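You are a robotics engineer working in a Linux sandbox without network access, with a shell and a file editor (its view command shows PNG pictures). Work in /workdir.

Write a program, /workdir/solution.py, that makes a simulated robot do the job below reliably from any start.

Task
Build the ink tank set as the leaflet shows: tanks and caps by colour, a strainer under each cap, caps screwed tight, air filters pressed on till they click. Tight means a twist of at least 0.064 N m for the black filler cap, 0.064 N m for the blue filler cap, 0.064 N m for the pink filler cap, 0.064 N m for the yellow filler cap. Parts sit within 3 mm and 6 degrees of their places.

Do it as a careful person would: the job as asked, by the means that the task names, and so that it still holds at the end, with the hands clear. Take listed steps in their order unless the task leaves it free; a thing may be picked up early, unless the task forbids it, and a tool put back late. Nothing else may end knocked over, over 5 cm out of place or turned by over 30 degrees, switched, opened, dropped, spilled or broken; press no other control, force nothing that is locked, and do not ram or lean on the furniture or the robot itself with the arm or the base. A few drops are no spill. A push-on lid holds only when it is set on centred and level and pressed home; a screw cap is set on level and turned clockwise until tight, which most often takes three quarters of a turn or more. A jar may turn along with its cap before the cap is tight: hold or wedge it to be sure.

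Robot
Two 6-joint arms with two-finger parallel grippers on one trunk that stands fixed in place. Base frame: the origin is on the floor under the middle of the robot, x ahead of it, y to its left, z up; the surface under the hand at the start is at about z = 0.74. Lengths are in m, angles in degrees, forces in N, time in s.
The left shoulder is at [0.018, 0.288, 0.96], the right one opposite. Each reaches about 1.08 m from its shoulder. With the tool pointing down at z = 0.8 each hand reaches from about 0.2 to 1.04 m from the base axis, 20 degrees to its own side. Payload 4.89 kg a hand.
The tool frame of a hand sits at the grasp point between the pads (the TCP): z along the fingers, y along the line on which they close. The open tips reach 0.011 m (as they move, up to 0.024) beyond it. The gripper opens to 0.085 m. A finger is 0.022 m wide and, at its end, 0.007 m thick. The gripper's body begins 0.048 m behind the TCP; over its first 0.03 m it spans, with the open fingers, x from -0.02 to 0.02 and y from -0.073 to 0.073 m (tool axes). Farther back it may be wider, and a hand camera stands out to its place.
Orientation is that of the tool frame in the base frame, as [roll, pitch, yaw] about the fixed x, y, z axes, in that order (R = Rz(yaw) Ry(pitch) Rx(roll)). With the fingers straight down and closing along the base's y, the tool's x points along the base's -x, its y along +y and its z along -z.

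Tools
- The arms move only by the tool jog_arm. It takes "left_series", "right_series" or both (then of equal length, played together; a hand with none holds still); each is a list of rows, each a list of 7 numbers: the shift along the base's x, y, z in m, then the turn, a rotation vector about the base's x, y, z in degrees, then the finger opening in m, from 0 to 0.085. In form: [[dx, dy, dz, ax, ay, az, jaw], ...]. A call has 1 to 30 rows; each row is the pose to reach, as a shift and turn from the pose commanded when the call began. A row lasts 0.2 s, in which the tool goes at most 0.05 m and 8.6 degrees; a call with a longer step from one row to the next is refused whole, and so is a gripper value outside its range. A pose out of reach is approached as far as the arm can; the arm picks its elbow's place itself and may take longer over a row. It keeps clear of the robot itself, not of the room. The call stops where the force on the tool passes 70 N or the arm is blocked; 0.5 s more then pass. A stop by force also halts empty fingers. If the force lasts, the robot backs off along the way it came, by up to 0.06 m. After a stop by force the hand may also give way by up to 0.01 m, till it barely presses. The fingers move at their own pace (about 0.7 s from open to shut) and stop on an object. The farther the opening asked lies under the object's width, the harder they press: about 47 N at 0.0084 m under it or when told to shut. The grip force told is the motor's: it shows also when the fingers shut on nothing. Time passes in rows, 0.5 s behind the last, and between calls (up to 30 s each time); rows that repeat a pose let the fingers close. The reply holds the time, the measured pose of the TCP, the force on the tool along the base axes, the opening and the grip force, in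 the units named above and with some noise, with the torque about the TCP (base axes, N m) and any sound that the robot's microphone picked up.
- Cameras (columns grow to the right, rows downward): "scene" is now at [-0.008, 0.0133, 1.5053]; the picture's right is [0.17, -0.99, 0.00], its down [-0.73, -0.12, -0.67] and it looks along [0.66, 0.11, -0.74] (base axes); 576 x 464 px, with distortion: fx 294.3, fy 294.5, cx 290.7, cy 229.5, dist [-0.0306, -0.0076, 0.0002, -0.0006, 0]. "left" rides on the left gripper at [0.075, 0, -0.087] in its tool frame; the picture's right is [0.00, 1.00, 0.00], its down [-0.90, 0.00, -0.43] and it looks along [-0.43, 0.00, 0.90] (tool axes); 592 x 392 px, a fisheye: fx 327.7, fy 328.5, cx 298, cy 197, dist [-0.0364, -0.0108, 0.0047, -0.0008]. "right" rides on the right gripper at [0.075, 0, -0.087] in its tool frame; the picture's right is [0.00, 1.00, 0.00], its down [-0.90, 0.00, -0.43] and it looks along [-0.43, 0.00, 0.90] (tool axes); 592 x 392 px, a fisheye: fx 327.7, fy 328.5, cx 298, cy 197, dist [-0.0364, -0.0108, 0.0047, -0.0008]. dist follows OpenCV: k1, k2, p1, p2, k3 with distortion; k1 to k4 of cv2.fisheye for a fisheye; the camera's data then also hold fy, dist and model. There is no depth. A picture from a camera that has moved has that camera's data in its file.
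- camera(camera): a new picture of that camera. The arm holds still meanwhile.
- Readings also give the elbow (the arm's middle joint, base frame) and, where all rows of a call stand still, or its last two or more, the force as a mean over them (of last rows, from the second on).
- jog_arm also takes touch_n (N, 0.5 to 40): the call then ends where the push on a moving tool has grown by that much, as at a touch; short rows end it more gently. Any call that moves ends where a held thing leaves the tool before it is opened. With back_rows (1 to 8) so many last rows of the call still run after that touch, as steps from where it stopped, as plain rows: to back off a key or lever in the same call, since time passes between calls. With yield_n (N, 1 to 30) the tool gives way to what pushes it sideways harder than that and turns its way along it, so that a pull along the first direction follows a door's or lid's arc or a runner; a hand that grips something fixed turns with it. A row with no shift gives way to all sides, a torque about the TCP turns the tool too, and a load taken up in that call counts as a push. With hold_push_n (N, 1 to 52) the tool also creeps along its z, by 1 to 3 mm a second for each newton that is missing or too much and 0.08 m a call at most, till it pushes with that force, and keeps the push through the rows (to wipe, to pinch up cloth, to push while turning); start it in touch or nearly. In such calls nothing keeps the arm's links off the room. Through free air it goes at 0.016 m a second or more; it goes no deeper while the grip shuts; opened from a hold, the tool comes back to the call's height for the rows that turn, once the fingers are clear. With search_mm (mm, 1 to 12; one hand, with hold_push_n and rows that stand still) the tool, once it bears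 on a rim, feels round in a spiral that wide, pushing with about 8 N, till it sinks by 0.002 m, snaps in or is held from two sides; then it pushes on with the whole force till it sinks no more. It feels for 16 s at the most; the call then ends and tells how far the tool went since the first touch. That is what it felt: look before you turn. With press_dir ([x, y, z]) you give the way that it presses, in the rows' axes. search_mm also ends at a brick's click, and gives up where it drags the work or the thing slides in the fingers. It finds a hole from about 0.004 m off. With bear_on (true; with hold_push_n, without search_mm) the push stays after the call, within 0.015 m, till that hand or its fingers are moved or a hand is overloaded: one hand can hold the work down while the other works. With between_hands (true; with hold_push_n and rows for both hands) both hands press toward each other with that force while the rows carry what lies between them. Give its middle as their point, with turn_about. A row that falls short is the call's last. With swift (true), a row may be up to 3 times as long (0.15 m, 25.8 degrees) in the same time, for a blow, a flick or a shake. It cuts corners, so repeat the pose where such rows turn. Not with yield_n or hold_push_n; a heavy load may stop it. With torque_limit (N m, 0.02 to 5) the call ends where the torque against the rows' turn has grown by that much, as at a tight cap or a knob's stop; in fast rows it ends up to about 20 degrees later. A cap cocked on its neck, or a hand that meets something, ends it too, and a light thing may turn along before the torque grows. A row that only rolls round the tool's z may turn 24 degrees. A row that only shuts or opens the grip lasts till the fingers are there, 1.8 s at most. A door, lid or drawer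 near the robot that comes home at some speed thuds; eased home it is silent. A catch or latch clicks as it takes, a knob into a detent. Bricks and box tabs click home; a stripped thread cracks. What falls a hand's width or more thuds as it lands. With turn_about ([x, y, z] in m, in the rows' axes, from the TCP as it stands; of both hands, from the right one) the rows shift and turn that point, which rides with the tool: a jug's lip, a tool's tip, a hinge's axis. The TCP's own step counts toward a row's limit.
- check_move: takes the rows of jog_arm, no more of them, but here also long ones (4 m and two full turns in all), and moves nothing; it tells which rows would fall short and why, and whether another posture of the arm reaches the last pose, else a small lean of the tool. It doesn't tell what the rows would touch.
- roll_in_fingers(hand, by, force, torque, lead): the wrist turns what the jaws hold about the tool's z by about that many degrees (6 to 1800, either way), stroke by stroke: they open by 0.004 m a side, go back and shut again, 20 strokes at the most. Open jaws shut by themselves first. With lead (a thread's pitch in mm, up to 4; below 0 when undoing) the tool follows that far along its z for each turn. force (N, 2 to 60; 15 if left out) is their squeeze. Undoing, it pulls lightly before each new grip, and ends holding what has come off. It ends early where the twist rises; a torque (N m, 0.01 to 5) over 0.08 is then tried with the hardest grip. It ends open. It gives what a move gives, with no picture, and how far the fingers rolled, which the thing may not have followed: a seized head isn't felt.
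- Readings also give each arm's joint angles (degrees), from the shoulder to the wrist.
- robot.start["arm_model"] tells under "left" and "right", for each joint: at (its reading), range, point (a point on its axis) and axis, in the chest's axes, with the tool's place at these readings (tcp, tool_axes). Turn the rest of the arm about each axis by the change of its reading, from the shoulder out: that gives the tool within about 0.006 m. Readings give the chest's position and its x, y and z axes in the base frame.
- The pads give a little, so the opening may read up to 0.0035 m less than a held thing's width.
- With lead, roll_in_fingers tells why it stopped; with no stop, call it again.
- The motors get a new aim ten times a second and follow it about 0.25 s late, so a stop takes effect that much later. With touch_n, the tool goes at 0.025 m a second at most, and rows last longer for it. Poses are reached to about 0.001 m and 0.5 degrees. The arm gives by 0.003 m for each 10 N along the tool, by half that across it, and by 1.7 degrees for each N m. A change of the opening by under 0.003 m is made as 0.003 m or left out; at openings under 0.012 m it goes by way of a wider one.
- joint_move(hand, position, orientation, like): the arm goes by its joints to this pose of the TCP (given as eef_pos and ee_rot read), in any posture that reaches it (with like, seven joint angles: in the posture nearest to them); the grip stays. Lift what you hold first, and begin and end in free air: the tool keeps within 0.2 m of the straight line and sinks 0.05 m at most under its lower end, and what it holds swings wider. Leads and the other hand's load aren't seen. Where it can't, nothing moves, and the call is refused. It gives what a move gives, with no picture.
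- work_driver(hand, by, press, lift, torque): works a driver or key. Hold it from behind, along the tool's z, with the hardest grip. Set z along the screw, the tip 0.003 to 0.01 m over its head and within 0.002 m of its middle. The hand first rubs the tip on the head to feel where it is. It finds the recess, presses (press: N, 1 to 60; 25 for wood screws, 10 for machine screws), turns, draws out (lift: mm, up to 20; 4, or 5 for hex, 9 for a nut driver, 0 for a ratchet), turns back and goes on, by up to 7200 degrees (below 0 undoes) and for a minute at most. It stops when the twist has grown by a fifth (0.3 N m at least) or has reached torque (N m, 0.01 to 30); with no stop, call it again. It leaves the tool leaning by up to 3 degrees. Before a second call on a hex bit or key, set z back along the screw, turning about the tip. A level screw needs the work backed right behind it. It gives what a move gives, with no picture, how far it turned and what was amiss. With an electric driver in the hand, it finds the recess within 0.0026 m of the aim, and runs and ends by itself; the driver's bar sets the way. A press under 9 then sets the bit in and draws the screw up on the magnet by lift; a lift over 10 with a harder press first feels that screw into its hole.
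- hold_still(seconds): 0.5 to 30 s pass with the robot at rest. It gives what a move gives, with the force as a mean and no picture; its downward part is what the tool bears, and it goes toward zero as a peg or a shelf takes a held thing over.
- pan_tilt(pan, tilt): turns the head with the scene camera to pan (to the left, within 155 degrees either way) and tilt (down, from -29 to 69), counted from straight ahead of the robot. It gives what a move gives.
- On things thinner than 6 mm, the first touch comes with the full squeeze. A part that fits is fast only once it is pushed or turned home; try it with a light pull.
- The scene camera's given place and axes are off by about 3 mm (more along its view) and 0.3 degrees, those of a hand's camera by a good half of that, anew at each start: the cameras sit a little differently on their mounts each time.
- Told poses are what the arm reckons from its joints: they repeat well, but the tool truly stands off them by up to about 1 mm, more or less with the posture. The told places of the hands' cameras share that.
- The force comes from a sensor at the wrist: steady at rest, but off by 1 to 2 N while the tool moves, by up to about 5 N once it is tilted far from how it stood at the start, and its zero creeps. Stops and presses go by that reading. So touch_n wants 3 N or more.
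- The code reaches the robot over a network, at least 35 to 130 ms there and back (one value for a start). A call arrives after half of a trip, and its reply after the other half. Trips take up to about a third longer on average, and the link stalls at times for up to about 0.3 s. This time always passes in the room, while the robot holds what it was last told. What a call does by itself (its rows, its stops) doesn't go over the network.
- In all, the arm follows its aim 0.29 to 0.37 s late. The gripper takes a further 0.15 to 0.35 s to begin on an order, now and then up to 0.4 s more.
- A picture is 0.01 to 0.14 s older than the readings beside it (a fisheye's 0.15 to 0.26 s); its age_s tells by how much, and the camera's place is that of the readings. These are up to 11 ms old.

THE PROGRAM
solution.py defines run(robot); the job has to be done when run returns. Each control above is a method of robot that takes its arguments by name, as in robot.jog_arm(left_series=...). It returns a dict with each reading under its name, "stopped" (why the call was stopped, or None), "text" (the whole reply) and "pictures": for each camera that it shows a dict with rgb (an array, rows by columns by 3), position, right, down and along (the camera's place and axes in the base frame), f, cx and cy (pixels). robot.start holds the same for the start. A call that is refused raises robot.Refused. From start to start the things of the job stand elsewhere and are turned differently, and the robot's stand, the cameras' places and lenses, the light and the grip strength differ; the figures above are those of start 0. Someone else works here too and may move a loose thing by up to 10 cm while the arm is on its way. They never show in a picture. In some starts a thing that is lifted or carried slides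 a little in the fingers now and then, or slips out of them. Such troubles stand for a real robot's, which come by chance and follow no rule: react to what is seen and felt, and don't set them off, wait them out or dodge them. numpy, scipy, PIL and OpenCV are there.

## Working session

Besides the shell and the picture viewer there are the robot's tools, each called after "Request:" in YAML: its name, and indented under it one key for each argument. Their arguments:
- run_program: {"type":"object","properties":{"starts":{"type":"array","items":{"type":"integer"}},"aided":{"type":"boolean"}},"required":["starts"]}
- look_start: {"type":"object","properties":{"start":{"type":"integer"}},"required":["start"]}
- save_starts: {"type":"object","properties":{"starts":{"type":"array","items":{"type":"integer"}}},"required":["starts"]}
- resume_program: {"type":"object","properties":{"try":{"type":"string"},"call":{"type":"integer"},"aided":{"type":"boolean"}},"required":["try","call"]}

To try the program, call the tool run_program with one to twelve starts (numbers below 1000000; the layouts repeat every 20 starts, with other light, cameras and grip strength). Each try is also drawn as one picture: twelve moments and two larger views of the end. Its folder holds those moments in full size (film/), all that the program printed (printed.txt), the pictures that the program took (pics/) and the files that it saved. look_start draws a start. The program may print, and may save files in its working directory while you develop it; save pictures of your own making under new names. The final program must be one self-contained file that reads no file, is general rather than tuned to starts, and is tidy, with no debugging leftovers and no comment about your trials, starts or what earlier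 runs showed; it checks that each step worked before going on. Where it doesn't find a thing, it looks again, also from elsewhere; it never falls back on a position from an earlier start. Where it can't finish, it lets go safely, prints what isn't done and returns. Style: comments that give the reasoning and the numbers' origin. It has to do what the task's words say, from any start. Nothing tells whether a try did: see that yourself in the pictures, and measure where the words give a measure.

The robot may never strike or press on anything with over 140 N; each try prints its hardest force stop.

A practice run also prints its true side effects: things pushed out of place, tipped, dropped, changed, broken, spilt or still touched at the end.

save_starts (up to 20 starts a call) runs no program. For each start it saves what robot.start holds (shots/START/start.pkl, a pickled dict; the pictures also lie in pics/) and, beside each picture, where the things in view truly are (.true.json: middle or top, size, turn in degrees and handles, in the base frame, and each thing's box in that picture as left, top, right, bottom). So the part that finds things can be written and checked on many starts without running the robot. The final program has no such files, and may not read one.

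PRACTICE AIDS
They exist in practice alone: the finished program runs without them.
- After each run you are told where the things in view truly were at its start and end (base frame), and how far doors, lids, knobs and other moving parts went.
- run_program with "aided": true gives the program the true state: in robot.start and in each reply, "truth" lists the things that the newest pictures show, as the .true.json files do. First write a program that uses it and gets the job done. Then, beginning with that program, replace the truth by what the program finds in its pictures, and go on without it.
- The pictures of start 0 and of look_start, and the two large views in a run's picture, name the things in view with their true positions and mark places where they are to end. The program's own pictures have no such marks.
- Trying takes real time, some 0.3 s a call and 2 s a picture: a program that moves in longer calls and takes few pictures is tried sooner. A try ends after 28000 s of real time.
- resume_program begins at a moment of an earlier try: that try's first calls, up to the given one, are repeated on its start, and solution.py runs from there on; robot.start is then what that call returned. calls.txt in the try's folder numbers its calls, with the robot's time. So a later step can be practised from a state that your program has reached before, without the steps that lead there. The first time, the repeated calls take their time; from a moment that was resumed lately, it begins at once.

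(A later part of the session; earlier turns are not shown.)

```bash
cd /workdir && sed -n 400,900p solution.py
```

```text
def make_cap(ink):
    shape = [Cylinder(14.6, (0, CAP_TOP), ink), Mark(11.7, (0, 0, 0), None, facing=(180, 0, 0))]
    rests = [np.eye(4), lying(CAP_TOP, 180, 0, 0), lying(14.5, 0, 90, 0)]
    return Part("cap", ink + " cap", shape, ink, (0, 0, 13), rests, True)


def make_filter():
    shape = [Cylinder(8.6, (9, 19.1), "orange"), Cylinder(6.85, (0, 9), "orange"),
             Mark(2.55, (0, 0, 20.9), None, "white"), Mark(4, (0, 0, 0), None, facing=(180, 0, 0))]
    rests = [np.eye(4), lying(FILTER_TOP, 180, 0, 0), lying(8.6, 0, 90, 0)]
    return Part("filter", "air filter", shape, "orange", (0, 0, 11), rests, True)


def make_rack():
    shape = [Box((-100, 100), (-18, 18), (0, 17), "brown")]
    shape += [Mark(8, (x, 0, 17), None) for x in BAYS]
    return Part("rack", "strainer rack", shape, "brown", (0, 0, 12), [np.eye(4)])


def make_stand():
    """The two rails on which the plate lies at first, and the low battens between them."""
    shape = [Box((x - 6, x + 6), (-40, 40), (0, 12), "brown") for x in (-64, 64)]
    shape += [Box((-64, 64), (y - 5, y + 5), (0, 4), "brown") for y in (-29, 29)]
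    return Part("stand", "plate stand", shape, "brown", (0, 0, 4), [np.eye(4)])


def make_leaflet():
    """An A3 sheet on a card that leans back by 30 degrees."""
    shape = [Box((-210, 210), (0, 4), (0, 307), "paper")]
    return Part("leaflet", "leaflet", shape, "white", (0, 0, 150), [turn(x=-30)])


# ---------------------------------------------------------------- pictures

WOOD = np.array([195.0, 155.0, 100.0], np.float32)    # every picture is scaled to this table colour


def table_colour(rgb):
    """The table fills much of every picture, so it serves as the white balance card."""
    r, g, b = (rgb[::4, ::4].reshape(-1, 3) + 1).T
    tan = (r > 70) & (np.abs(g / r - 0.79) < 0.1) & (np.abs(b / r - 0.52) < 0.16)
    return np.median(np.stack([r, g, b], 1)[tan], 0) if tan.mean() > 0.03 else WOOD


def colour_shares(rgb):
    """How well (0 to 1) each pixel has each colour. The limits lie between the table's ratios
    (green / red 0.79, blue / red 0.51) and the parts', as they show in light and shade."""
    def rising(value, low, high):
        return np.clip((value - low) / (high - low), 0, 1)

    r, g, b = np.moveaxis(rgb + 4, -1, 0)
    top = np.maximum(np.maximum(r, g), b)
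    neutral = rising(np.minimum(np.minimum(r, g), b) / top, 0.60, 0.70)
    lit = rising(top, 45, 65)
    shares = {
        "yellow": rising(b / g, 0.56, 0.44) * rising(g / r, 0.66, 0.73) * rising(g / r, 1.12, 1.02)
        * rising(top, 90, 120),
        "orange": rising(g / r, 0.73, 0.67) * rising(b / g, 0.9, 0.78) * rising(top, 80, 110),
        "pink": rising(g / r, 0.68, 0.56) * rising(b / g, 0.9, 1.1) * lit,
        "blue": rising(b / r, 1.25, 1.6) * rising(b / g, 0.9, 1.05) * lit,
        "green": rising(g / r, 1.0, 1.15) * rising(b / g, 0.92, 0.82) * rising(top, 25, 40),
        "white": neutral * rising(top, 125, 160),
        "grey": rising(b / r, 0.78, 0.88) * rising(b / r, 1.4, 1.25) * rising(g / r, 0.8, 0.88)
        * rising(top, 88, 104) * rising(top, 215, 185),
        "black": np.maximum(neutral * rising(top, 120, 100), rising(top, 72, 55)),
        "table": rising(np.abs(g / r - 0.79), 0.1, 0.06) * rising(np.abs(b / r - 0.5), 0.17, 0.12)
        * rising(top, 70, 90),
    }
    shares["brown"] = rising(g / r, 0.74, 0.70) * rising(b / g, 0.9, 0.78) * lit
    return shares


def told_pose(picture):
    pose = shift(*picture["position"])
    axes = np.stack([picture["right"], picture["down"], picture["along"]], 1)
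    pose[:3, :3] = Rotation.from_matrix(axes).as_matrix()
    return pose


class View:
    """One picture with its camera's pose. `cover` lists the (shape, pose)s of the fingers and
    their load, which hide part of it."""

    def __init__(self, picture, pose, cover=()):
        self.rgb = picture["rgb"].astype(np.float32)
        self.pose = pose
        self.focal = np.array([picture["f"], picture.get("fy", picture["f"])])
        self.centre = np.array([picture["cx"], picture["cy"]])
        self.dist = np.array(picture["dist"], float)
        self.fisheye = picture["model"] == "fisheye"
        self.cover = list(cover)
        self.rgb *= WOOD / table_colour(self.rgb)
        self.colours = colour_shares(cv2.GaussianBlur(self.rgb, (0, 0), 0.7))

    @property
    def eye(self):
        return self.pose[:3, 3]

    def pixels(self, points, camera=None):
        x, y, z = np.moveaxis(carry(inv(self.pose if camera is None else camera), points), -1, 0)
        k = self.dist
        if self.fisheye:
            r = np.maximum(np.hypot(x, y), 1e-9)
            angle = np.minimum(np.arctan2(r, z), 1.4)
            a2 = angle * angle
            scale = angle * (1 + a2 * (k[0] + a2 * (k[1] + a2 * (k[2] + a2 * k[3])))) / r
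            u, v = x * scale, y * scale
        else:
            a, b = (np.clip(c / np.maximum(z, 1e-6), -1.4, 1.4) for c in (x, y))
            r2 = a * a + b * b
            scale = 1 + r2 * (k[0] + r2 * (k[1] + r2 * k[4]))
            u = a * scale + 2 * k[2] * a * b + k[3] * (r2 + 2 * a * a)
            v = b * scale + 2 * k[3] * a * b + k[2] * (r2 + 2 * b * b)
        return np.stack([u, v], -1) * self.focal + self.centre

    def rays(self, pixels):
        matrix = np.eye(3)
        matrix[[0, 1], [0, 1]], matrix[:2, 2] = self.focal, self.centre
        undo = cv2.fisheye.undistortPoints if self.fisheye else cv2.undistortPoints
        flat = undo(np.array(pixels, float).reshape(-1, 1, 2), matrix, self.dist)[:, 0]
        return unit(np.c_[flat, np.ones(len(flat))] @ self.pose[:3, :3].T)

    def on_level(self, pixels, z):
        rays = self.rays(pixels)
        return self.eye + rays * ((z - self.eye[2]) / np.minimum(rays[:, 2:], -1e-3))

    def sample(self, image, pixels):
        grid = np.asarray(pixels, np.float32)
        grid = grid[None] if grid.ndim == 2 else grid
        out = cv2.remap(image, grid, None, cv2.INTER_LINEAR, borderMode=cv2.BORDER_REPLICATE)
        return out[0] if np.ndim(pixels) == 2 else out

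    def shows(self, points, others=()):
        """Which points are in the picture and not behind the fingers or the (shape, pose)s."""
        pixels = self.pixels(points)
        size = np.array(self.rgb.shape[1::-1])
        seen = ((pixels > 4) & (pixels < size - 5)).all(-1)
        if self.fisheye:
            seen &= norm(pixels - self.centre) < 0.98 * self.focal[0]   # its corners are black
        for shape, pose in [*others, *self.cover]:
            eye = carry(inv(pose), self.eye)
            sight = carry(inv(pose), points) - eye
            seen &= first_hit(shape, eye, unit(sight))[0] > norm(sight) - 0.3 * MM
        return seen


# The mix of red, green and blue in which each colour stands out above all that lies round it.
STANDS_OUT = {
    "black": (-0.45, -0.45, -0.1), "white": (-0.15, 0.15, 1.0), "label": (0.33, 0.34, 0.33),
    "grey": (-0.8, 0.0, 1.0), "yellow": (0.3, 0.6, -1.0), "pink": (0.7, -1.0, 0.3),
    "blue": (-1.0, 0.2, 0.8), "green": (-1.0, 1.0, 0.0), "orange": (1.0, -0.7, -0.5),
    "mesh": (-0.8, 0.0, 1.0), "paper": (-0.15, 0.15, 1.0), "brown": (0.6, -1.0, -0.2),
}


def expected_edges(view, shape, pose, others=()):
    """The outline points of a part that should show in the view: in the part's frame, in
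    pixels, their outward normals in the picture, and their colour mixes."""
    eye = carry(inv(pose), view.eye)
    drawn = [k for k, piece in enumerate(shape) if piece.edge in STANDS_OUT]
    outlines = [shape[k].outline(eye) for k in drawn]
    owner = np.repeat(drawn, [len(outline[0]) for outline in outlines])
    points, tangents, outward = joined(outlines)
    across = unit(np.cross(tangents, points - eye))
    across *= np.sign((across * outward).sum(1))[:, None]
    colours = np.array([piece.colour for piece in shape] + [""])
    flat = np.array([piece.flat for piece in shape])[owner]
    keep = view.shows(carry(pose, points), others)
    # A mark has to be in sight on both sides of its rim. A solid has to be the first thing met
    # just inside its outline, with nothing nearer or of its own colour just outside.
    for side in (-1, 1):
        sight = points + side * MM * np.where(flat[:, None], 0.8 * outward, 0.6 * across) - eye
        distance, met = first_hit(shape, eye, unit(sight))
        solid = met == owner if side < 0 else (
            (colours[met] != colours[owner]) & (distance > norm(sight) - 2 * MM))
        keep &= np.where(flat, distance > norm(sight) - 0.3 * MM, solid)
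    mixes = np.array([STANDS_OUT.get(piece.edge, (0, 0, 0)) for piece in shape])[owner[keep]]
    points, tangents, across = points[keep], tangents[keep], across[keep]
    pixels = view.pixels(carry(pose, points))
    along = view.pixels(carry(pose, points + 0.1 * MM * tangents)) - pixels
    normals = unit(along[:, ::-1] * [1, -1])
    out = view.pixels(carry(pose, points + 0.1 * MM * across)) - pixels
    return points, pixels, normals * np.sign((normals * out).sum(1))[:, None], mixes


def find_edges(view, pixels, normals, mixes, reach):
    """Along each normal, within `reach` pixels: where the colour falls off most steeply, and
    by how much (grey levels over two pixels)."""
    if not len(pixels):
        return np.zeros(0), np.zeros(0)
    steps = np.arange(-2 * reach - 3, 2 * reach + 4) / 2
    line = pixels[:, None] + steps[:, None] * normals[:, None]
    beside = normals[:, None, ::-1] * [1, -1]
    rgb = sum(view.sample(view.rgb, line + k * beside) for k in (-1, 0, 1)) / 3
    profile = np.einsum("nsc,nc->ns", rgb, mixes)
    fall, steps = profile[:, :-4] - profile[:, 4:], steps[2:-2]
    middle = fall[:, 1:-1]
    peaks = np.where((middle >= fall[:, :-2]) & (middle >= fall[:, 2:]), middle, 0)
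    best = (peaks * (1 - 0.4 * (steps[1:-1] / reach) ** 2)).argmax(1)      # the nearer the better
    rows = np.arange(len(best))
    a, b, c = (fall[rows, best + k] for k in range(3))
    fraction = np.clip((a - c) / np.minimum(2 * (a - 2 * b + c), -1e-6), -0.5, 0.5)
    return steps[best + 1] + fraction / 2, peaks[rows, best]


EDGE_CONTRAST = 10     # grey levels; wood grain and picture noise stay below this
EDGE_NOISE = 1.5       # pixels; counted generously, since neighbouring points err together
NARROW, WIDE = (8, 5, 3, 2, 2), (20, 20, 14, 10, 7, 5, 3, 2, 2)      # a fit's reach, round by round


def edge_share(view, shape, pose, others=()):
    """The share of a part's outline that lies on an edge in the picture, whatever its colours."""
    _, pixels, normals, _ = expected_edges(view, shape, pose, others)
    if not len(pixels):
        return 0.0
    inner, outer = (view.sample(view.rgb, pixels + side * normals) for side in (-1.5, 1.5))
    offsets, strength = find_edges(view, pixels, normals, unit(inner - outer), 2)
    return np.mean((strength > EDGE_CONTRAST) & (np.abs(offsets) < 1))


def colour_share(view, part, pose, others):
    """How much of the part that should show its telling colour in the picture does so."""
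    pixels = view.pixels(carry(pose, part.corners))
    pixels = np.stack(np.meshgrid(*np.linspace(pixels.min(0), pixels.max(0), 40).T), -1).reshape(-1, 2)
    rays = view.rays(pixels)
    distance, met = first_hit(part.shape, carry(inv(pose), view.eye), rays @ pose[:3, :3])
    own = np.array([piece.colour == part.colour for piece in part.shape] + [False])[met]
    own[own] = view.shows(view.eye + rays[own] * distance[own, None], others)
    return view.sample(view.colours[part.colour], pixels)[own].sum() / max(own.sum(), 1)


class Fit:
    """A part's pose fitted to its outline in one or more views.

    `freedom` is how far it may be from the first guess, along and about its own axes (mm and
    degrees). With `mount_freedom` the camera's mounting is fitted along with it. `score` is the
    share of the outline that was found within a pixel of its place."""

    def __init__(self, views, shape, pose, freedom, reaches=NARROW, others=(),
                 mount_freedom=(0,) * 6):
        spread = np.array([*freedom, *mount_freedom], float)
        free = np.flatnonzero(spread)
        state = np.zeros(12)
        cameras = [view.pose for view in views]

        def misses(state, matches):
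            moved = nudged(pose, state[:6])
            return np.concatenate([
                ((view.pixels(carry(moved, points), nudged(camera, state[6:])) - found)
                 * normals).sum(1)
                for view, camera, (points, found, normals) in zip(views, cameras, matches)])

        self.score, self.count = 0.0, 0
        for reach in reaches:
            matches, strengths = [], []
            for view in views:
                points, pixels, normals, mixes = expected_edges(
                    view, shape, nudged(pose, state[:6]), others)
                offsets, strength = find_edges(view, pixels, normals, mixes, reach)
                matches.append((points, pixels + offsets[:, None] * normals, normals))
                strengths.append(strength)
            trust = np.clip(np.concatenate(strengths) / EDGE_CONTRAST - 1, 0, 1)
            if trust.sum() < 8:
                self.score = 0.0
                break
            miss = misses(state, matches)
            slope = np.stack([(misses(state + 0.01 * np.eye(12)[k], matches) - miss) / 0.01
                              for k in free], 1) * spread[free]
            for width in (reach, reach / 2, reach / 4, reach / 4):      # ever stricter on strays
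                weight = trust / (1 + (miss / width) ** 2) ** 2 / EDGE_NOISE ** 2
                step = -np.linalg.solve(slope.T @ (slope * weight[:, None]) + np.eye(len(free)),
                                        slope.T @ (miss * weight) + state[free] / spread[free])
                state[free] += step * spread[free]
                miss = miss + slope @ step
            for view, camera in zip(views, cameras):
                view.pose = nudged(camera, state[6:])
            self.count = len(miss)
            self.score = float(np.mean((trust > 0) & (np.abs(miss) < 1.0)))
        self.pose, self.step = nudged(pose, state[:6]), state[:6]
        self.mount = nudged(np.eye(4), state[6:])


# ---------------------------------------------------------------- finding a part in a picture

WORKPLACE = np.array([[0.25, -0.65], [1.25, 0.95]])       # x, y bounds of the table, with room


def free_pixels(view, others, level):
    """The share of each pixel that sees down to that level, past the fingers and known things."""
    height, width = view.rgb.shape[:2]
    pixels = np.stack(np.meshgrid(np.arange(0.5, width, 2), np.arange(0.5, height, 2)), -1)
    spots = view.on_level(pixels.reshape(-1, 2), level)
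    free = view.shows(spots, others) & in_workplace(spots, 0.2)
    return cv2.resize(free.reshape(pixels.shape[:2]).astype(np.float32), (width, height))


def in_workplace(spots, margin=0.0):
    return ((spots[:, :2] > WORKPLACE[0] - margin) & (spots[:, :2] < WORKPLACE[1] + margin)).all(1)


class Matcher:
    """Compares a part, painted in its colours, with the picture round one pixel."""

    SIZE, SLACK = 26, 9      # the painted patch's radius and how far it is slid, in cells

    def __init__(self, view, part, pixel, free, floor):
        self.view, self.part, self.pixel, self.floor = view, part, pixel, floor
        distance = norm(view.on_level([pixel], floor + part.anchor[2])[0] - view.eye)
        radius = norm(part.corners - part.anchor).max() * view.focal[0] / distance
        self.cell = (1.15 * radius + 4) / self.SIZE
        steps = np.arange(-self.SIZE - self.SLACK, self.SIZE + self.SLACK + 1) * self.cell
        grid = pixel + np.stack(np.meshgrid(steps, steps), -1)
        inner = grid[self.SLACK:-self.SLACK, self.SLACK:-self.SLACK]
        self.rays = view.rays(inner.reshape(-1, 2)).reshape(*inner.shape[:2], 3)
        self.free = view.sample(free, grid)
        self.names = np.array([piece.colour or "any" for piece in part.shape] + [""])
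        self.shares = {}
        for colour in set(self.names) & {"paper", *view.colours}:
            image = view.colours["white" if colour == "paper" else colour]
            image = cv2.blur(image, (max(1, round(self.cell)),) * 2)
            self.shares[colour] = view.sample(image, grid) * self.free

    def placed(self, rest, yaw, pixel):
        pose = standing((0, 0), yaw, self.floor) @ rest
        anchor = carry(pose, self.part.anchor)
        return shift(*(self.view.on_level([pixel], anchor[2])[0] - anchor)) @ pose

    def match(self, rest, yaw):
        """The best overlap (0 to 1) of each colour's painted and seen area, and its pixel."""
        def summed(image, mask):
            return np.maximum(cv2.matchTemplate(image, mask.astype(np.float32), cv2.TM_CCORR), 0)

        pose = self.placed(rest, yaw, self.pixel)
        met = first_hit(self.part.shape, carry(inv(pose), self.view.eye), self.rays @ pose[:3, :3])[1]
        painted = self.names[met]
        halo = ndimage.binary_dilation(met >= 0, iterations=5) & (painted != "any")
        total = weights = telling = 1e-6
        for colour, share in self.shares.items():
            own = painted == colour
            if own.sum() > 3:
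                area = summed(self.free, own)
                overlap = summed(share, own) / (area + summed(share, halo & ~own) + 1)
                total, weights = total + overlap * np.sqrt(area), weights + np.sqrt(area)
                if colour == self.part.colour or colour == "paper":
                    telling = overlap
        in_view = summed(self.free, met >= 0) / max((met >= 0).sum(), 1)
        score = np.sqrt(telling * total / np.maximum(weights, 1)) * np.minimum(in_view / 0.75, 1)
        row, column = np.unravel_index(score.argmax(), score.shape)
        return score[row, column], self.pixel + (np.array([column, row]) - self.SLACK) * self.cell


def colour_patches(view, part, free, floor, near):
    """The middles of the patches that have the part's colour and aren't far too small for it."""
    least = {"holder": 2500, "plate": 2000, "rack": 1000, "leaflet": 10000}.get(part.kind, 60)  # mm2
    mask = (view.colours[part.colour] * free > 0.5).astype(np.uint8)
    if least > 100:
        mask = cv2.morphologyEx(mask, cv2.MORPH_OPEN, np.ones((3, 3), np.uint8))
    _, _, stats, middles = cv2.connectedComponentsWithStats(mask)
    if len(middles) < 2:
        return []
    spots = view.on_level(middles[1:], floor + part.anchor[2])
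    areas = stats[1:, cv2.CC_STAT_AREA] * (norm(spots - view.eye) / view.focal[0] / MM) ** 2
    good = (areas > least) & in_workplace(spots)
    if near is not None:
        good &= norm(spots[:, :2] - near[:2]) < 0.2
    return middles[1:][good][np.argsort(-areas[good])][:12]


def search(view, part, others, rests, floor, near):
    """Where the part may be in the view: a list of (quality, pose). The quality is the overlap
    of the colours times the share of the outline that was found."""
    # A strainer's head may stand over the rack, which must not mask it.
    free = free_pixels(view, others, floor + (COLLAR + 1 if part.kind == "strainer" else 1) * MM)
    is_long = norm(part.corners[:, :2]).max() > 0.05
    found = []
    for pixel in colour_patches(view, part, free, floor, near):
        matcher = Matcher(view, part, pixel, free, floor)
        for rest in rests:
            spins = part.is_round and abs(rest[2, 2]) > 0.99
            trials = sorted(((*matcher.match(rest, yaw), yaw)
                             for yaw in ([0] if spins else range(0, 360, 15))), key=lambda t: -t[0])
            # The colours tell a short thing's turn only roughly, and a long thing looks much alike
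            # from both ends: the outline has to decide.
            turned = [t for t in trials if abs(wrap(t[2] - trials[0][2])) > 150]
            for overlap, spot, yaw in trials[:1] + turned[:1] if is_long else trials[:6]:
                if overlap < max(0.3, 0.75 * trials[0][0]):
                    continue
                for step in (6, 3, 1.5) if is_long else (0,):
                    closer = Matcher(view, part, spot, free, floor)
                    overlap, spot, yaw = max(((*closer.match(rest, other), other)
                                              for other in {yaw - step, yaw, yaw + step}),
                                             key=lambda t: t[0])
                pose = closer.placed(rest, yaw, spot)
                fit = Fit([view], part.shape, pose, resting_freedom(part, pose), (5, 3, 2, 2), others)
                if len(rests) > 1 and overlap > 0.95 * trials[0][0]:
                    fit = or_propped(fit, view, part, pose, others)
                found.append((float(overlap) * fit.score,
                              by_its_mouth(view, part, fit.pose) if len(rests) > 1 else fit.pose))
    return found


def by_its_mouth(view, part, pose):
    """The pose, turned end for end if it is a cap's and the picture says so. The outline can't
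    tell, but the mouth has at most 0.4 of the rim's brightness, and the closed end over 0.9."""
    if part.kind != "cap":
        return pose
    facing, averted = sorted((pose, pose @ part.rests[1]), key=lambda p: carry(inv(p), view.eye)[2])
    if unit(carry(inv(facing), view.eye))[2] > -0.3:        # neither end shows
        return pose
    middle, rim = (np.median(view.sample(view.rgb.sum(2), view.pixels(
        carry(facing, circle_points(np.zeros(3), radius * MM)[0])))) for radius in (8, 13))
    return facing if middle < 0.7 * rim else averted


def resting_freedom(part, pose):
    """A resting part may be off along the table and about the vertical, and hardly otherwise."""
    vertical = np.abs(pose[2, :3]) > 0.8
    freedom = np.r_[np.where(vertical, 0.3, 6.0), np.where(vertical, 6.0, 0.3)]
    if part.is_round:
        freedom[5] = 0
    return freedom


def or_propped(fit, view, part, pose, others):
    """A loose part may lie on something or lean against it. That is believed if it fits far better
    and lifts the part by more than the 5 mm that a camera's place may be off along its view."""
    if fit.score < 0.7 and part.way:
        freedom = (8, 8, 8, 12, 12, 0 if part.is_round else 12)
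        free = Fit([view], part.shape, pose, freedom, WIDE + NARROW, others)
        before, after = (carry(f.pose, part.corners)[:, 2] for f in (fit, free))
        if free.score > max(0.65, fit.score + 0.15) and (after - before).max() > 5 * MM \
                and after.min() > TABLE - 5 * MM:
            return free
    return fit


# ---------------------------------------------------------------- what is known of the table

class Bench:
    """All the things on the table, with their poses as far as they are known."""

    def __init__(self):
        self.leaflet, self.rack, self.stand = make_leaflet(), make_rack(), make_stand()
        self.holder, self.plate = make_holder(), make_plate()
        self.tanks = [make_tank(ink) for ink in INKS]
        self.caps = [make_cap(ink) for ink in INKS]
        self.strainers = [make_strainer() for _ in INKS]
        self.filters = [make_filter() for _ in INKS]
        # Each group is masked before the next is sought: the leaflet shows parts, necks look like
        # caps, and any tank has black print.
        self.groups = [[self.leaflet], [self.holder], [self.plate],
                       *([tank] for tank in self.tanks[::-1]), [self.rack],
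                       *([cap] for cap in self.caps[::-1]), self.strainers, self.filters]
        self.parts = [part for group in self.groups for part in group] + [self.stand]
        self.carried = None
        self.seen_at = []

    def known(self, *but):
        return [part for part in self.parts if part.pose is not None and part not in but]

    def others(self, *but):
        return [(part.shape, part.pose) for part in self.known(*but)]

    def fitted(self):
        return [part for part in self.parts if part.seat is not None]

    def gap_table(self, points, *but):
        """Each point's distance from each thing. The leaflet is known less well, by 6 mm."""
        return np.array([np.ones(len(points))] + [part.gaps(points) - (part is self.leaflet) * 6 * MM
                                                  for part in self.known(*but)])

    def gaps(self, points, *but):
        return self.gap_table(points, *but).min(0)

    def over_table(self, spots):
        """Which spots (x, y) are surely over the table: those among where things have stood."""
        if len(self.seen_at) < 4:
            return np.zeros(spots.shape[:-1], bool)
        return Delaunay(self.seen_at).find_simplex(spots) >= 0

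    def whole_set(self):
        """The holder with all that is fitted, as one part."""
        shape = self.holder.shape + [Shifted(piece, part.seat[:3, 3])
                                     for part in self.fitted() for piece in part.shape]
        if self.plate.seat is None:
            return Part("holder", "holder", shape, "black", (0, 0, 20), [np.eye(4)])
        return Part("holder", "holder", shape, "grey", (0, 0, PLATE_TOP), [np.eye(4)])

    def put(self, part, pose):
        """Note a pose, or with None that it isn't known. Fitted parts go with the holder."""
        if pose is not None:
            part.trace = pose[:3, 3]
            if part is self.holder:
                pose = standing(part.trace, yaw_of(pose))
        part.pose = pose
        if part is self.holder:
            for fitted in self.fitted():
                self.put(fitted, None if pose is None else pose @ fitted.seat)

    def confirm(self, part, view):
        """Whether the view shows the part within a few mm of its place. Its pose is corrected."""
```

```bash
cd /workdir && sed -n 900,1450p solution.py
```

```text
        """Whether the view shows the part within a few mm of its place. Its pose is corrected."""
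        shape, own = part.shape, [part]
        if part is self.holder:
            shape, own = self.whole_set().shape, [part, *self.fitted()]
        others = self.others(*own)
        resting = resting_freedom(part, part.pose)
        fit = Fit([view], shape, part.pose, resting, NARROW, others)
        if fit.score < 0.7:         # which a filter the wrong way round comes close to
            guesses = [part.pose, part.pose @ part.rests[1]] if part.kind == "filter" else [part.pose]
            fit = max(fit, *(Fit([view], shape, guess, resting, WIDE, others) for guess in guesses),
                      key=lambda f: f.score)
        fit = or_propped(fit, view, part, part.pose, others)
        # Much of the holder is black on black, and a tank fits by half even if it is turned wrong.
        if fit.count < 20 or fit.score < {"holder": 0.4, "tank": 0.65}.get(part.kind, 0.55):
            return False
        if part in (self.holder, self.plate):       # these look much the same a bay farther on
            here, *beside = (edge_share(view, shape, fit.pose @ shift(bays * PITCH * MM), others)
                             for bays in (0, -1, 1))
            if max(beside) > here + 0.04:
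                return False
        self.put(part, by_its_mouth(view, part, fit.pose))
        return True

    def locate(self, views, fallen=False, only=None):
        """Seek the missing things in the views, or `only` one kind near its trace; with
        `fallen`, however they may lie."""
        for group in self.groups:
            wanted = [part for part in group if part.pose is None and part.seat is None
                      and part is not self.carried and only in (None, part)]
            if not wanted:
                continue
            part = self.whole_set() if wanted[0] is self.holder else wanted[0]
            rests = part.rests if fallen else part.rests[:1]
            floors = [TABLE]
            if fallen and part.way and self.holder.pose is not None:        # or on top of the set
                top = RIM if self.plate.seat is None else PLATE_TOP
                floors.append(TABLE + (BAY_FLOOR + NECK_TOP if part is self.plate else top) * MM)
            usable = [view for view in views if view.fisheye or part is self.leaflet]
            others, near = self.others(), only and only.trace
            sightings = [[found for floor in floors
                          for found in search(view, part, others, rests, floor, near)]
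                         for view in usable]
            for pose in self.believed(part, usable, sightings):
                if wanted and self.has_room(part, pose):
                    self.put(wanted.pop(0), pose)
                    self.seen_at.append(pose[:2, 3])
            if part is self.leaflet and part.pose is not None:      # one view leaves its range vague
                self.put(part, Fit(views, part.shape, part.pose, (20, 20, 20, 1, 3, 3), WIDE * 2).pose)
            if part is self.plate and part.pose is not None and self.stand.pose is None:
                self.stand.pose = standing(part.trace, yaw_of(part.pose))

    def believed(self, part, views, sightings):
        """The sighted poses, those first that the views agree on best. A view that has a pose in
        full sight and doesn't show the part there counts against it."""
        others, ranked = self.others(), []
        for quality, pose in itertools.chain(*sightings):
            votes, weights = [], []
            for view, seen in zip(views, sightings):
                vote = max([q for q, other in seen if alike(part, pose, other)], default=0.0)
                clear = view.shows(carry(pose, part.corners), others).mean() > 0.9
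                votes.append(vote)
                weights.append((vote > 0 or clear) / norm(view.eye - pose[:3, 3]) ** 2)
            support = np.average(votes, weights=weights) if quality > 0 else 0.0
            if quality > 0.25 and support > 0.17:
                ranked.append((support + 0.2 * quality, pose))
        return [pose for _, pose in sorted(ranked, key=lambda r: -r[0])]

    def has_room(self, part, pose):
        """Whether the part could be there: if raised, over the holder; not in another thing; and
        not so near one of its kind that it may be the same one, seen from elsewhere."""
        middle = carry(pose, [part.corners.mean(0)])
        if carry(pose, part.corners)[:, 2].min() > TABLE + (RIM - 5) * MM and (
                self.holder.pose is None
                or self.holder.gaps(np.array([[*middle[0, :2], TABLE + RIM * MM]]))[0] > 3 * MM):
            return False
        supports = (self.rack, self.stand) if lean_of(pose) < 20 else ()
        return all(other.gaps(middle)[0] > (12 if other.name == part.name else 4) * MM
                   for other in self.known(*supports))


def alike(part, a, b):
    """Whether two sightings from different places can be of the same thing lying the same way."""
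    reach, axis = 0.012 + 0.06 * part.radius, 2 if part.is_round or part.kind == "leaflet" else 0
    cosine = a[:3, axis] @ b[:3, axis]
    return (norm(a[:3, 3] - b[:3, 3]) < reach and abs(a[2, 3] - b[2, 3]) < 6 * MM
            and (abs(cosine) if part.kind == "rack" else cosine) > 0.9)


# ---------------------------------------------------------------- moving a hand

DOWN = np.diag([-1.0, 1.0, -1.0, 1.0])     # the tool pointing down, its camera toward the robot
OPEN = 0.085
GIVE = np.array([0.15, 0.15, 0.3]) * MM    # how far the arm gives for each newton


class Setback(Exception):
    """A step didn't work. The part in work is looked at afresh and tried again."""


def tool_at(point, yaw=0.0, pitch=0.0):
    """A tool pose; `pitch` swings the fingers forward, away from the camera's side."""
    return shift(*point) @ turn(z=yaw) @ turn(y=-pitch) @ DOWN


def tool_yaw(tool):
    return np.degrees(np.arctan2(-tool[0, 1], tool[1, 1]))


def tool_lean(tool):
    return 180 - lean_of(tool)


def raised(pose, height):
    return shift(z=height) @ pose


def at_height(pose, z):
    return raised(pose, z - pose[2, 3])


class Hand:
    """One arm with its gripper and camera. The arm's sizes are those of robot.start["arm_model"]:
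    links of 0.425 and 0.392 m, a wrist 0.133 m to the side, 0.1 m out and 0.242 m to the TCP.

    `aim` is the commanded pose and `load` the part in the fingers. `held` and `mount` are the
    poses of that part and of the camera in the tool's frame."""

    def __init__(self, robot, name, readings):
        self.robot, self.name, self.readings = robot, name, readings
        self.side = 1 if name == "left" else -1
        self.base = np.array([0.06, 0.42 * self.side, 0.96])
        self.home = tool_at([0.47, 0.6 * self.side, 1.08])     # out of the other arm's way
        self.aim, self.jaw = self.pose, OPEN
        self.mount = self.load = self.held = None
        self.calibrated = False
        self.sounds = []

    def reading(self, key):
        return self.readings[f"{self.name}_{key}"]

    @property
    def pose(self):
        pose = shift(*self.reading("eef_pos"))
        pose[:3, :3] = Rotation.from_euler("xyz", self.reading("ee_rot"), degrees=True).as_matrix()
        return pose

    @property
    def force(self):
        return np.array(self.reading("contact_force"))

    @property
    def twist(self):
        """The torque about the vertical, above 0 against a clockwise turn."""
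        return self.reading("ft_torque")[2]

    @property
    def grips_something(self):
        """Empty jaws come within 2 mm of the opening asked for; every squeeze is 4 mm or more."""
        return self.reading("gripper_width") > self.jaw + 3 * MM

    def call(self, tool, **arguments):
        reply = getattr(self.robot, tool)(**arguments)
        self.readings.update(reply)
        if reply.get("heard"):
            self.sounds.append(str(reply["heard"]))
        return reply

    def heading(self, tool):
        """The direction in which the arm points when the tool has this pose."""
        x, y, _ = carry(tool, [0, 0, -0.242]) - self.base
        return np.degrees(np.arctan2(y, x) + self.side * np.arcsin(min(0.133 / np.hypot(x, y), 1)))

    def roll(self, tool):
        """The last joint's angle, which has to stay within 175 degrees."""
        return wrap(tool_yaw(tool) - self.heading(tool))

    def wrist(self, tool):
        """The middles of the wrist's joints, from the tool to the forearm's end."""
        heading = np.radians(self.heading(tool))
        sideways = np.array([-np.sin(heading), np.cos(heading), 0])
        last = carry(tool, [0, 0, -0.242])
        middle = last - 0.1 * unit(np.cross(tool[:3, 2], sideways))
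        return np.array([last, middle, middle - sideways * ((middle - self.base) @ sideways)])

    def stretch(self, tool):
        """How far the arm is stretched beyond 0.803 m, at which the elbow is still well bent."""
        return norm(self.wrist(tool)[2] - self.base) - 0.803

    def reaches(self, tool):
        """Within reach, and not so far across that it would meet the other arm at rest."""
        return (-0.55 < self.stretch(tool) <= 0 and abs(self.roll(tool)) < 168
                and tool[1, 3] * self.side > -0.28)

    def path(self, start, goal, pace=0.045, least=1):
        """The poses of the rows from start to goal, turning the way that the last joint allows."""
        yaws = tool_yaw(start), tool_yaw(goal)
        swing = self.roll(goal) - self.roll(start) + wrap(self.heading(goal) - self.heading(start))
        tilts = [turn_between(DOWN, turn(z=-yaw) @ pose) for yaw, pose in zip(yaws, (start, goal))]
        way = goal[:3, 3] - start[:3, 3]
        count = int(max(norm(way) / pace, np.hypot(swing, norm(tilts[1] - tilts[0])) / 8)) + 1
        count = max(count, least)
        return [shift(*start[:3, 3] + way * s) @ turn(z=yaws[0] + swing * s)
                @ turn(*tilts[0] + (tilts[1] - tilts[0]) * s) @ DOWN
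                for s in np.arange(1, count + 1) / count]

    def follow(self, poses, **options):
        """Play poses as rows, 30 a call. Returns why the hand was stopped, if it was."""
        for first in range(0, len(poses), 30):
            chunk = poses[first:first + 30]
            rows = [[*map(float, pose[:3, 3] - self.aim[:3, 3]),
                     *map(float, turn_between(self.aim, pose)), float(self.jaw)] for pose in chunk]
            stopped = self.call("jog_arm", **{self.name + "_series": rows}, **options)["stopped"]
            if not stopped:
                self.reckon(chunk[-1])
                continue
            if "row's line" in stopped:
                self.reckon(min(chunk, key=lambda pose: norm(pose[:3, 3] - self.pose[:3, 3])))
            else:
                self.aim = self.pose
            return stopped
        return None

    def reckon(self, expected):
        """Rows count from the commanded pose, which isn't told. The joints move in steps of about
        1 mm or 0.5 degrees, so a smaller miss says little about it; a larger one is believed."""
        give = np.where(np.abs(self.force) > 3, self.force, 0) * GIVE
        miss = self.pose[:3, 3] - give - expected[:3, 3]
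        twist = turn_between(expected, self.pose)
        self.aim = turn(*twist * np.where(np.abs(twist) > 0.8, 1, 0.2)) @ expected
        self.aim[:3, 3] = expected[:3, 3] + miss * np.where(np.abs(miss) > 1.2 * MM, 1, 0.2)

    def move(self, *goals, pace=0.045, rest=0, **options):
        poses = [self.aim]
        for goal in goals:
            poses += self.path(poses[-1], goal, pace)
        return self.follow(poses[1:] + poses[-1:] * rest, **options)

    def go(self, *goals, **options):
        """A move that must arrive, with its load."""
        stopped = self.move(*goals, **options)
        if not stopped and norm(self.pose[:3, 3] - goals[-1][:3, 3]) > 3 * MM:
            stopped = self.move(goals[-1], **options)       # the arm was still giving at the start
        if self.load and not self.grips_something:
            raise Setback(f"the {self.load.name} slipped out of the fingers")
        if stopped or norm(self.pose[:3, 3] - goals[-1][:3, 3]) > 8 * MM:
            raise Setback(f"the {self.name} hand didn't get there: {stopped or 'out of reach'}")

    def set_jaw(self, opening):
        self.jaw = float(np.clip(opening, 0, OPEN))
        self.follow([self.aim] * 3)

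    def spin(self, angle, step=22, **options):
        """Roll the tool clockwise, by `step` degrees a row at most."""
        angles = np.linspace(0, angle, int(abs(angle) / step) + 2)[1:]
        return self.follow([self.aim @ turn(z=angle) for angle in angles], **options)

    def ease(self):
        """Take back a push that is still commanded, or the hand would sink once it lets go."""
        if self.force[2] > 2.5:
            self.move(raised(self.aim, self.force[2] * GIVE[2]))

    def look(self):
        picture = self.call("camera", camera=self.name)["pictures"][self.name]
        if self.mount is None:
            self.mount = inv(self.pose) @ told_pose(picture)
        fingers = gripper_shape(self.reading("gripper_width"))
        return View(picture, self.pose @ self.mount, [(fingers, self.pose)])


# ---------------------------------------------------------------- planning grips and ways

CLEAR = TABLE + 0.128      # 11 mm over the tallest thing but the leaflet: a cap not yet screwed down
LOW = TABLE + 0.035        # over any small part, even one that isn't where it was last seen
ROOM = -2.5 * MM           # the least room for the hand, whose model is oversized

CELL = 12 * MM             # ways and free spots are planned on a grid over the workplace
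GRID = np.stack(np.meshgrid(*[np.arange(*ends, CELL) for ends in WORKPLACE.T], indexing="ij"), -1)

Grip = namedtuple("Grip", "hand tool width")       # `tool` is the tool's pose in the part's frame


def open_for(width):
    return width + 12 * MM


def lowest_tip(tool, width):
    """The height of the lowest corner of the finger tips, which are 22 mm by 7 mm."""
    corners = itertools.product((-0.011, 0.011), (-width / 2 - 0.007, width / 2 + 0.007),
                                [tip_reach(width)])
    return carry(tool, list(corners))[:, 2].min()


def may_lean(tool, slack=0):
    """At 58 degrees the wrist comes near the table, and at 41 to its own side the camera does."""
    return tool_lean(tool) < 58 + slack and tool[2, 0] > -np.sin(np.radians(41 + slack))


def grips_on(part, hand, pitches):
    """The grips that close across the part's axis. They close level on a round part, and follow
    the faces of one that may be propped on something. To get past what lies beside them, the plate
    can be taken off its middle and a fallen tank higher up."""
    way = part.way
    # The tips stay clear of what the part lies on. For the 5 mm plate they have to brush the table,
    # or their rounded ends ride up on it; the 1 mm that the arm gives for this takes 3 N.
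    floor = part.heights.min() if part.is_round else TABLE
    floor += -1 * MM if part.kind == "plate" else 1.8 * MM
    yaws, askew = (range(0, 360, 15), 0.12) if part.is_round else (range(0, 360, 90), 0.5)
    alongs = (0, -35, 35, -70, 70) if part.kind == "plate" else (0,)
    lifts = (0, 7, 14) if part.kind == "tank" and not part.upright else (0,)
    for along, lift, yaw, pitch in itertools.product(alongs, lifts, yaws, pitches):
        width = way.widths[yaw % 180 != 0] * MM
        if open_for(width) > OPEN:
            continue
        tool = part.pose @ tool_at([along * MM, 0, way.grip * MM], yaw, pitch) \
            @ shift(z=way.bite * MM - tip_reach(width))
        if abs(tool[2, 1]) < askew and may_lean(tool):
            tool = raised(tool, max(lift * MM, floor - lowest_tip(tool, width)))
            if part.gaps(carry(tool, hand_points(round(open_for(width), 3)))).min() > ROOM:
                yield Grip(hand, inv(part.pose) @ tool, width)


def over(part, tool, width):
    """The tool pose raised until the tips are 10 mm above the part."""
    return raised(tool, part.heights.max() + 10 * MM - lowest_tip(tool, width))


def room_for(bench, hand, tool, width, *but):
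    """How near the hand, opened for that width, and its wrist come to other things. The wrist's
    joints are drums of 60 mm radius, whose rims reach 75 mm from their middles."""
    if not hand.reaches(tool):
        return -np.inf
    opening = round(open_for(width), 3) if width else 0.0
    points, wrist = carry(tool, hand_points(opening)), hand.wrist(tool)
    return min(bench.gaps(points, *but).min(), bench.gaps(wrist, *but).min() - 0.075,
               wrist[:, 2].min() - TABLE - 0.06)


def ranked_grips(bench, part, grips, least=ROOM):
    """The grips that can be made, best first: with 8 mm of room, little lean and little roll."""
    ranked = []
    for grip in grips:
        tool = part.pose @ grip.tool
        if grip.hand.reaches(over(part, tool, grip.width)):
            room = room_for(bench, grip.hand, tool, grip.width, part)
            if room > least:
                ranked.append((-min(room / MM, 8) + tool_lean(tool) / 8
                               + abs(grip.hand.roll(tool)) / 60, grip))
    return [grip for _, grip in sorted(ranked, key=lambda r: r[0])]


def free_spots(bench, part, hand):
    """Up to 20 spots on the table that the hand reaches easily: first those with 8 cm of room
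    round them that are near the holder."""
    grid = GRID[::2, ::2][bench.over_table(GRID[::2, ::2])]
    room = bench.gaps(np.c_[grid, np.full(len(grid), TABLE + 3 * MM)], part)
    room -= norm(part.corners[:, :2]).max()
    spots = []
    for k in np.argsort(0.15 * norm(grid - bench.holder.trace[:2]) - np.minimum(room, 0.08)):
        x, y = grid[k]
        if room[k] > 15 * MM and y * hand.side > -0.15 and hand.reaches(tool_at([x + 0.03, y, CLEAR])) \
                and all(norm(grid[k] - spot) > 0.035 for spot in spots):
            spots.append(grid[k])
    return spots[:20]


def pushes(bench, part):
    """The straight shifts that crowd a part no more against any thing than it is. Those come first
    that bring most of it 30 mm clear of all things, and of these the shortest."""
    def crowding(gaps):
        return np.maximum(4 * MM - gaps, 0).sum(1)

    hull, found = carry(part.pose, part.hull), []
    before = bench.gap_table(hull, part)
    for angle in range(0, 360, 10):
        best, enough = None, min(np.mean(before.min(0) > 0.03) + 0.2, 1)
        for length in np.arange(0.02, 0.16, 0.01):
            way = turn(z=angle)[:3, 0] * length
            gaps = bench.gap_table(hull + way, part)
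            if (crowding(gaps) > 1.2 * crowding(before) + 1 * MM).any():
                break
            clear = np.mean(gaps.min(0) > 0.03)
            if clear >= enough and bench.over_table((hull.mean(0) + way)[:2]):
                best, enough = (1 - clear, length, way), clear + 1e-3
        found += [best] if best else []
    return [way for *_, way in sorted(found, key=lambda push: push[:2])]


def pusher_for(bench, part, hand, way, on_top):
    """A pose of the shut fingers from which they have room for the push: low behind the part,
    or just over its top."""
    points = carry(part.pose, part.corners)
    start, level, forward = points.mean(0), points[:, 2].max() + 2 * MM, unit(way)
    if not on_top:
        start = start - forward * (((start - points) @ forward).max() + 16 * MM)
        level = points[:, 2].min() + 2.5 * MM
    for pitch, aside, swing in itertools.product((0, -25, 25, -40, 40), (0, -8, 8), (0, 180, 90, -90)):
        tool = tool_at(start + np.cross(UP, forward) * aside * MM,
                       np.degrees(np.arctan2(way[1], way[0])) + swing, pitch) @ shift(z=-tip_reach(0))
        tool = raised(tool, level - lowest_tip(tool, 0))
        if room_for(bench, hand, tool, 0) > ROOM and all(
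                room_for(bench, hand, shift(*way * share) @ tool, 0, part) > ROOM
                for share in (1, 0.75, 0.5, 0.25)):
            return tool
    return None


def viewpoint(hand, spot, swing):
    """A pose that pictures a spot on the table, tipped toward the arm's base as its reach needs."""
    tool = tool_at([*spot[:2], 1.0])
    tool = tool_at(tool[:3, 3], hand.heading(tool) + swing, -15)
    pivot = standing(spot)
    tip = pivot @ turn(*3 * unit(np.cross(UP, hand.base - spot))) @ inv(pivot)
    while hand.stretch(tool) > 0 and tool_lean(tool) < 35:
        tool = tip @ tool
    return aloft(hand, tool)


def aloft(hand, tool, level=CLEAR):
    """The pose raised until finger tips and load are above the level, and drawn back into reach."""
    low = lowest_tip(tool, hand.jaw)
    if hand.load:
        low = min(low, carry(tool @ hand.held, hand.load.corners)[:, 2].min())
    tool = raised(tool, max(0, level - low))
    while hand.stretch(tool) > 0:
        tool = shift(*unit((hand.base - tool[:3, 3])[:2]) * 3 * MM) @ tool
    return tool


def cells_of(points):
    cells = np.round((np.asarray(points)[..., :2] - WORKPLACE[0]) / CELL).astype(int)
    return tuple(np.clip(cells, 0, np.array(GRID.shape[:2]) - 1).T)


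def least_heights(bench, hand, poses):
    """For each cell, how high the TCP has to be for hand, wrist and load to pass 20 mm beside or
    10 mm over all things, leaning as in any of the poses and turned any way. The load is taken
    to have slid half out of the pads."""
    tall = [part for part in (bench.holder, *bench.tanks) if part is not hand.load]
    skims = hand.load and all(part.pose is not None for part in tall)
    tops = np.full(GRID.shape[:2], (LOW if skims else CLEAR) - 10 * MM)
    for part in bench.known():
        points = carry(part.pose, part.hull)
        np.maximum.at(tops, cells_of(points), points[:, 2])
        if part is bench.leaflet:       # it comes first, and is known less well
            tops = cv2.dilate(tops, np.ones((5, 5), np.uint8))
    body = hand_points(round(hand.jaw, 3))
    if hand.load:
        body = np.r_[body, carry(shift(z=hand.load.way.bite * MM) @ hand.held, hand.load.hull)]
    body = np.concatenate([body @ pose[:3, :3].T for pose in poses])
    wrist = np.concatenate([hand.wrist(pose) - pose[:3, 3] for pose in poses])
    radii = np.r_[norm(body[:, :2]), norm(wrist[:, :2]) + 0.06] + 20 * MM
    depths = np.r_[-body[:, 2], 0.06 - wrist[:, 2]] + 10 * MM
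    return np.max([cv2.dilate(tops, cv2.getStructuringElement(cv2.MORPH_ELLIPSE, (2 * ring + 1,) * 2))
                   + depths[radii > (ring - 0.5) * CELL].max()
                   for ring in range(1, round(radii.max() / CELL - 0.01) + 1)], 0)


def cheapest_line(costs, start, end):
    """The points of the grid on the cheapest way from start to end, given each cell's cost."""
    index = np.arange(costs.size).reshape(costs.shape)
    pairs = [(index[1:], index[:-1]), (index[:, 1:], index[:, :-1]),
             (index[1:, 1:], index[:-1, :-1]), (index[1:, :-1], index[:-1, 1:])]
    a, b = (np.concatenate([pair[k].ravel() for pair in pairs]) for k in (0, 1))
    points, costs = GRID.reshape(-1, 2), costs.ravel()
    graph = sparse.csr_matrix((norm(points[a] - points[b]) * (costs[a] + costs[b]), (a, b)),
                              shape=(costs.size,) * 2)
    onward = dijkstra(graph, False, index[cells_of(end)], return_predecessors=True)[1]
    cells = [index[cells_of(start)]]
    while onward[cells[-1]] >= 0:
        cells.append(onward[cells[-1]])
    return points[cells]


def route(bench, hand, goal):
    """The poses from above the hand to the goal, or as near above it as is safe. An empty hand
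    passes over all but the leaflet. A load goes round things and stays over the table, since
    what slips out at a hand's height bounces far."""
    start = hand.aim
    ends = np.array([start[:2, 3], goal[:2, 3]])
    heights = least_heights(bench, hand, hand.path(goal, start)[::-4] + [goal])
    costs = 0.02 + heights - heights.min()      # twice the way is as bad as 2 cm more height
    costs += norm(GRID - hand.base[:2]) > max(0.7, *norm(ends - hand.base[:2])) + CELL
    if hand.load:
        costs += 0.1 * ~bench.over_table(GRID)
    line = np.r_[ends[:1], cheapest_line(costs, *ends)[2:-2], ends[1:]]
    along = np.r_[0, np.cumsum(norm(np.diff(line, axis=0)))]
    poses = [start] + hand.path(start, goal, least=int(along[-1] / 0.04) + 1)
    marks = np.linspace(0, along[-1], 4 * len(poses) - 3)       # four to a step
    spots = np.stack([np.interp(marks, along, coordinate) for coordinate in line.T], 1)
    levels = ndimage.maximum_filter1d(heights[cells_of(spots)], 9)
    if not hand.load:
        levels = np.maximum(levels, np.linspace(start[2, 3], goal[2, 3], len(levels)))
    poses = [shift(*[*spot, level] - pose[:3, 3]) @ pose
             for pose, spot, level in zip(poses, spots[::4], levels[::4])]
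    if goal[2, 3] > levels[-1]:
        poses.append(goal)
    return [aloft(hand, pose, TABLE) for pose in poses]


# ---------------------------------------------------------------- finding, taking, setting down

# Tool places (x, z) and pitches from which the hand cameras see the table. The fingers hide a
# strip on either side, so the far places are closer together than the pictures are wide.
FAR, NEAR = (0.75, 1.10, -16), (0.53, 1.06, -13)
IN_FINGERS = (2, 0.6, 4, 0.5, 5, 0.5)      # how a part can slide between the pads (mm, degrees)
AS_SEEN = (2, 2, 4, 0.5, 5, 0.5)           # the same with the error of the camera's mounting
SLANTS = range(-150, 151, 5)               # pitches to try on a fallen part


def slides(bite):
    """First guesses at a part's move between the pads, in the tool's frame, the likeliest first:
    out along the fingers, across them, and about the pads."""
    pads = shift(z=tip_reach(0) - bite)
    return [shift(x * MM, 0, z * MM) @ pads @ turn(y=tilt) @ inv(pads)
            for tilt, (x, z) in itertools.product((0, -15, 15),
                                                  ((0, 0), (0, 6), (0, 12), (-6, 0), (6, 0)))]


class Handler:
    """Moves things about with either hand, one at a time."""

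    def __init__(self, robot):
        self.robot, self.bench = robot, Bench()
        readings = dict(robot.start)
        self.left, self.right = self.hands = [Hand(robot, name, readings) for name in ("left", "right")]
        self.reference = None       # the load's pose in the tool's frame, as the camera sees it
        self.taken_with = None      # the tool's pose when it took the load
        self.variations = itertools.cycle([(0, 0), (0.08, 12), (-0.08, -10)])      # y and pitch
        self.errand = None          # the hand that is to fit the next part, and that part's goal

    def travel(self, hand, goal):
        """Go up, across, and down by feel. The other arm gets out of the way."""
        for other in self.hands:
            if other is not hand and norm(other.aim[:3, 3] - other.home[:3, 3]) > 0.1:
                other.go(*route(self.bench, other, other.home))
        poses = route(self.bench, hand, goal)
        if norm(poses[-1][:3, 3] - goal[:3, 3]) < 5 * MM:
            hand.go(*poses, goal, rest=1)
        else:
            hand.go(*poses)
            hand.go(goal, pace=0.005, touch_n=6, rest=1)

    def look(self, hand):
        """A picture, in which the part in the fingers is measured in case it has slid. What lies
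        behind it can mislead a fit, so a slide is believed only if the old outline has gone."""
        view = hand.look()
        if hand.load:
            shape, others, now = hand.load.shape, self.bench.others(), hand.pose @ self.reference
            best = max(edge_share(view, shape, now, others),
                       Fit([view], shape, now, (0.1,) * 6, (2,), others).score)
            if best < 0.63:
```

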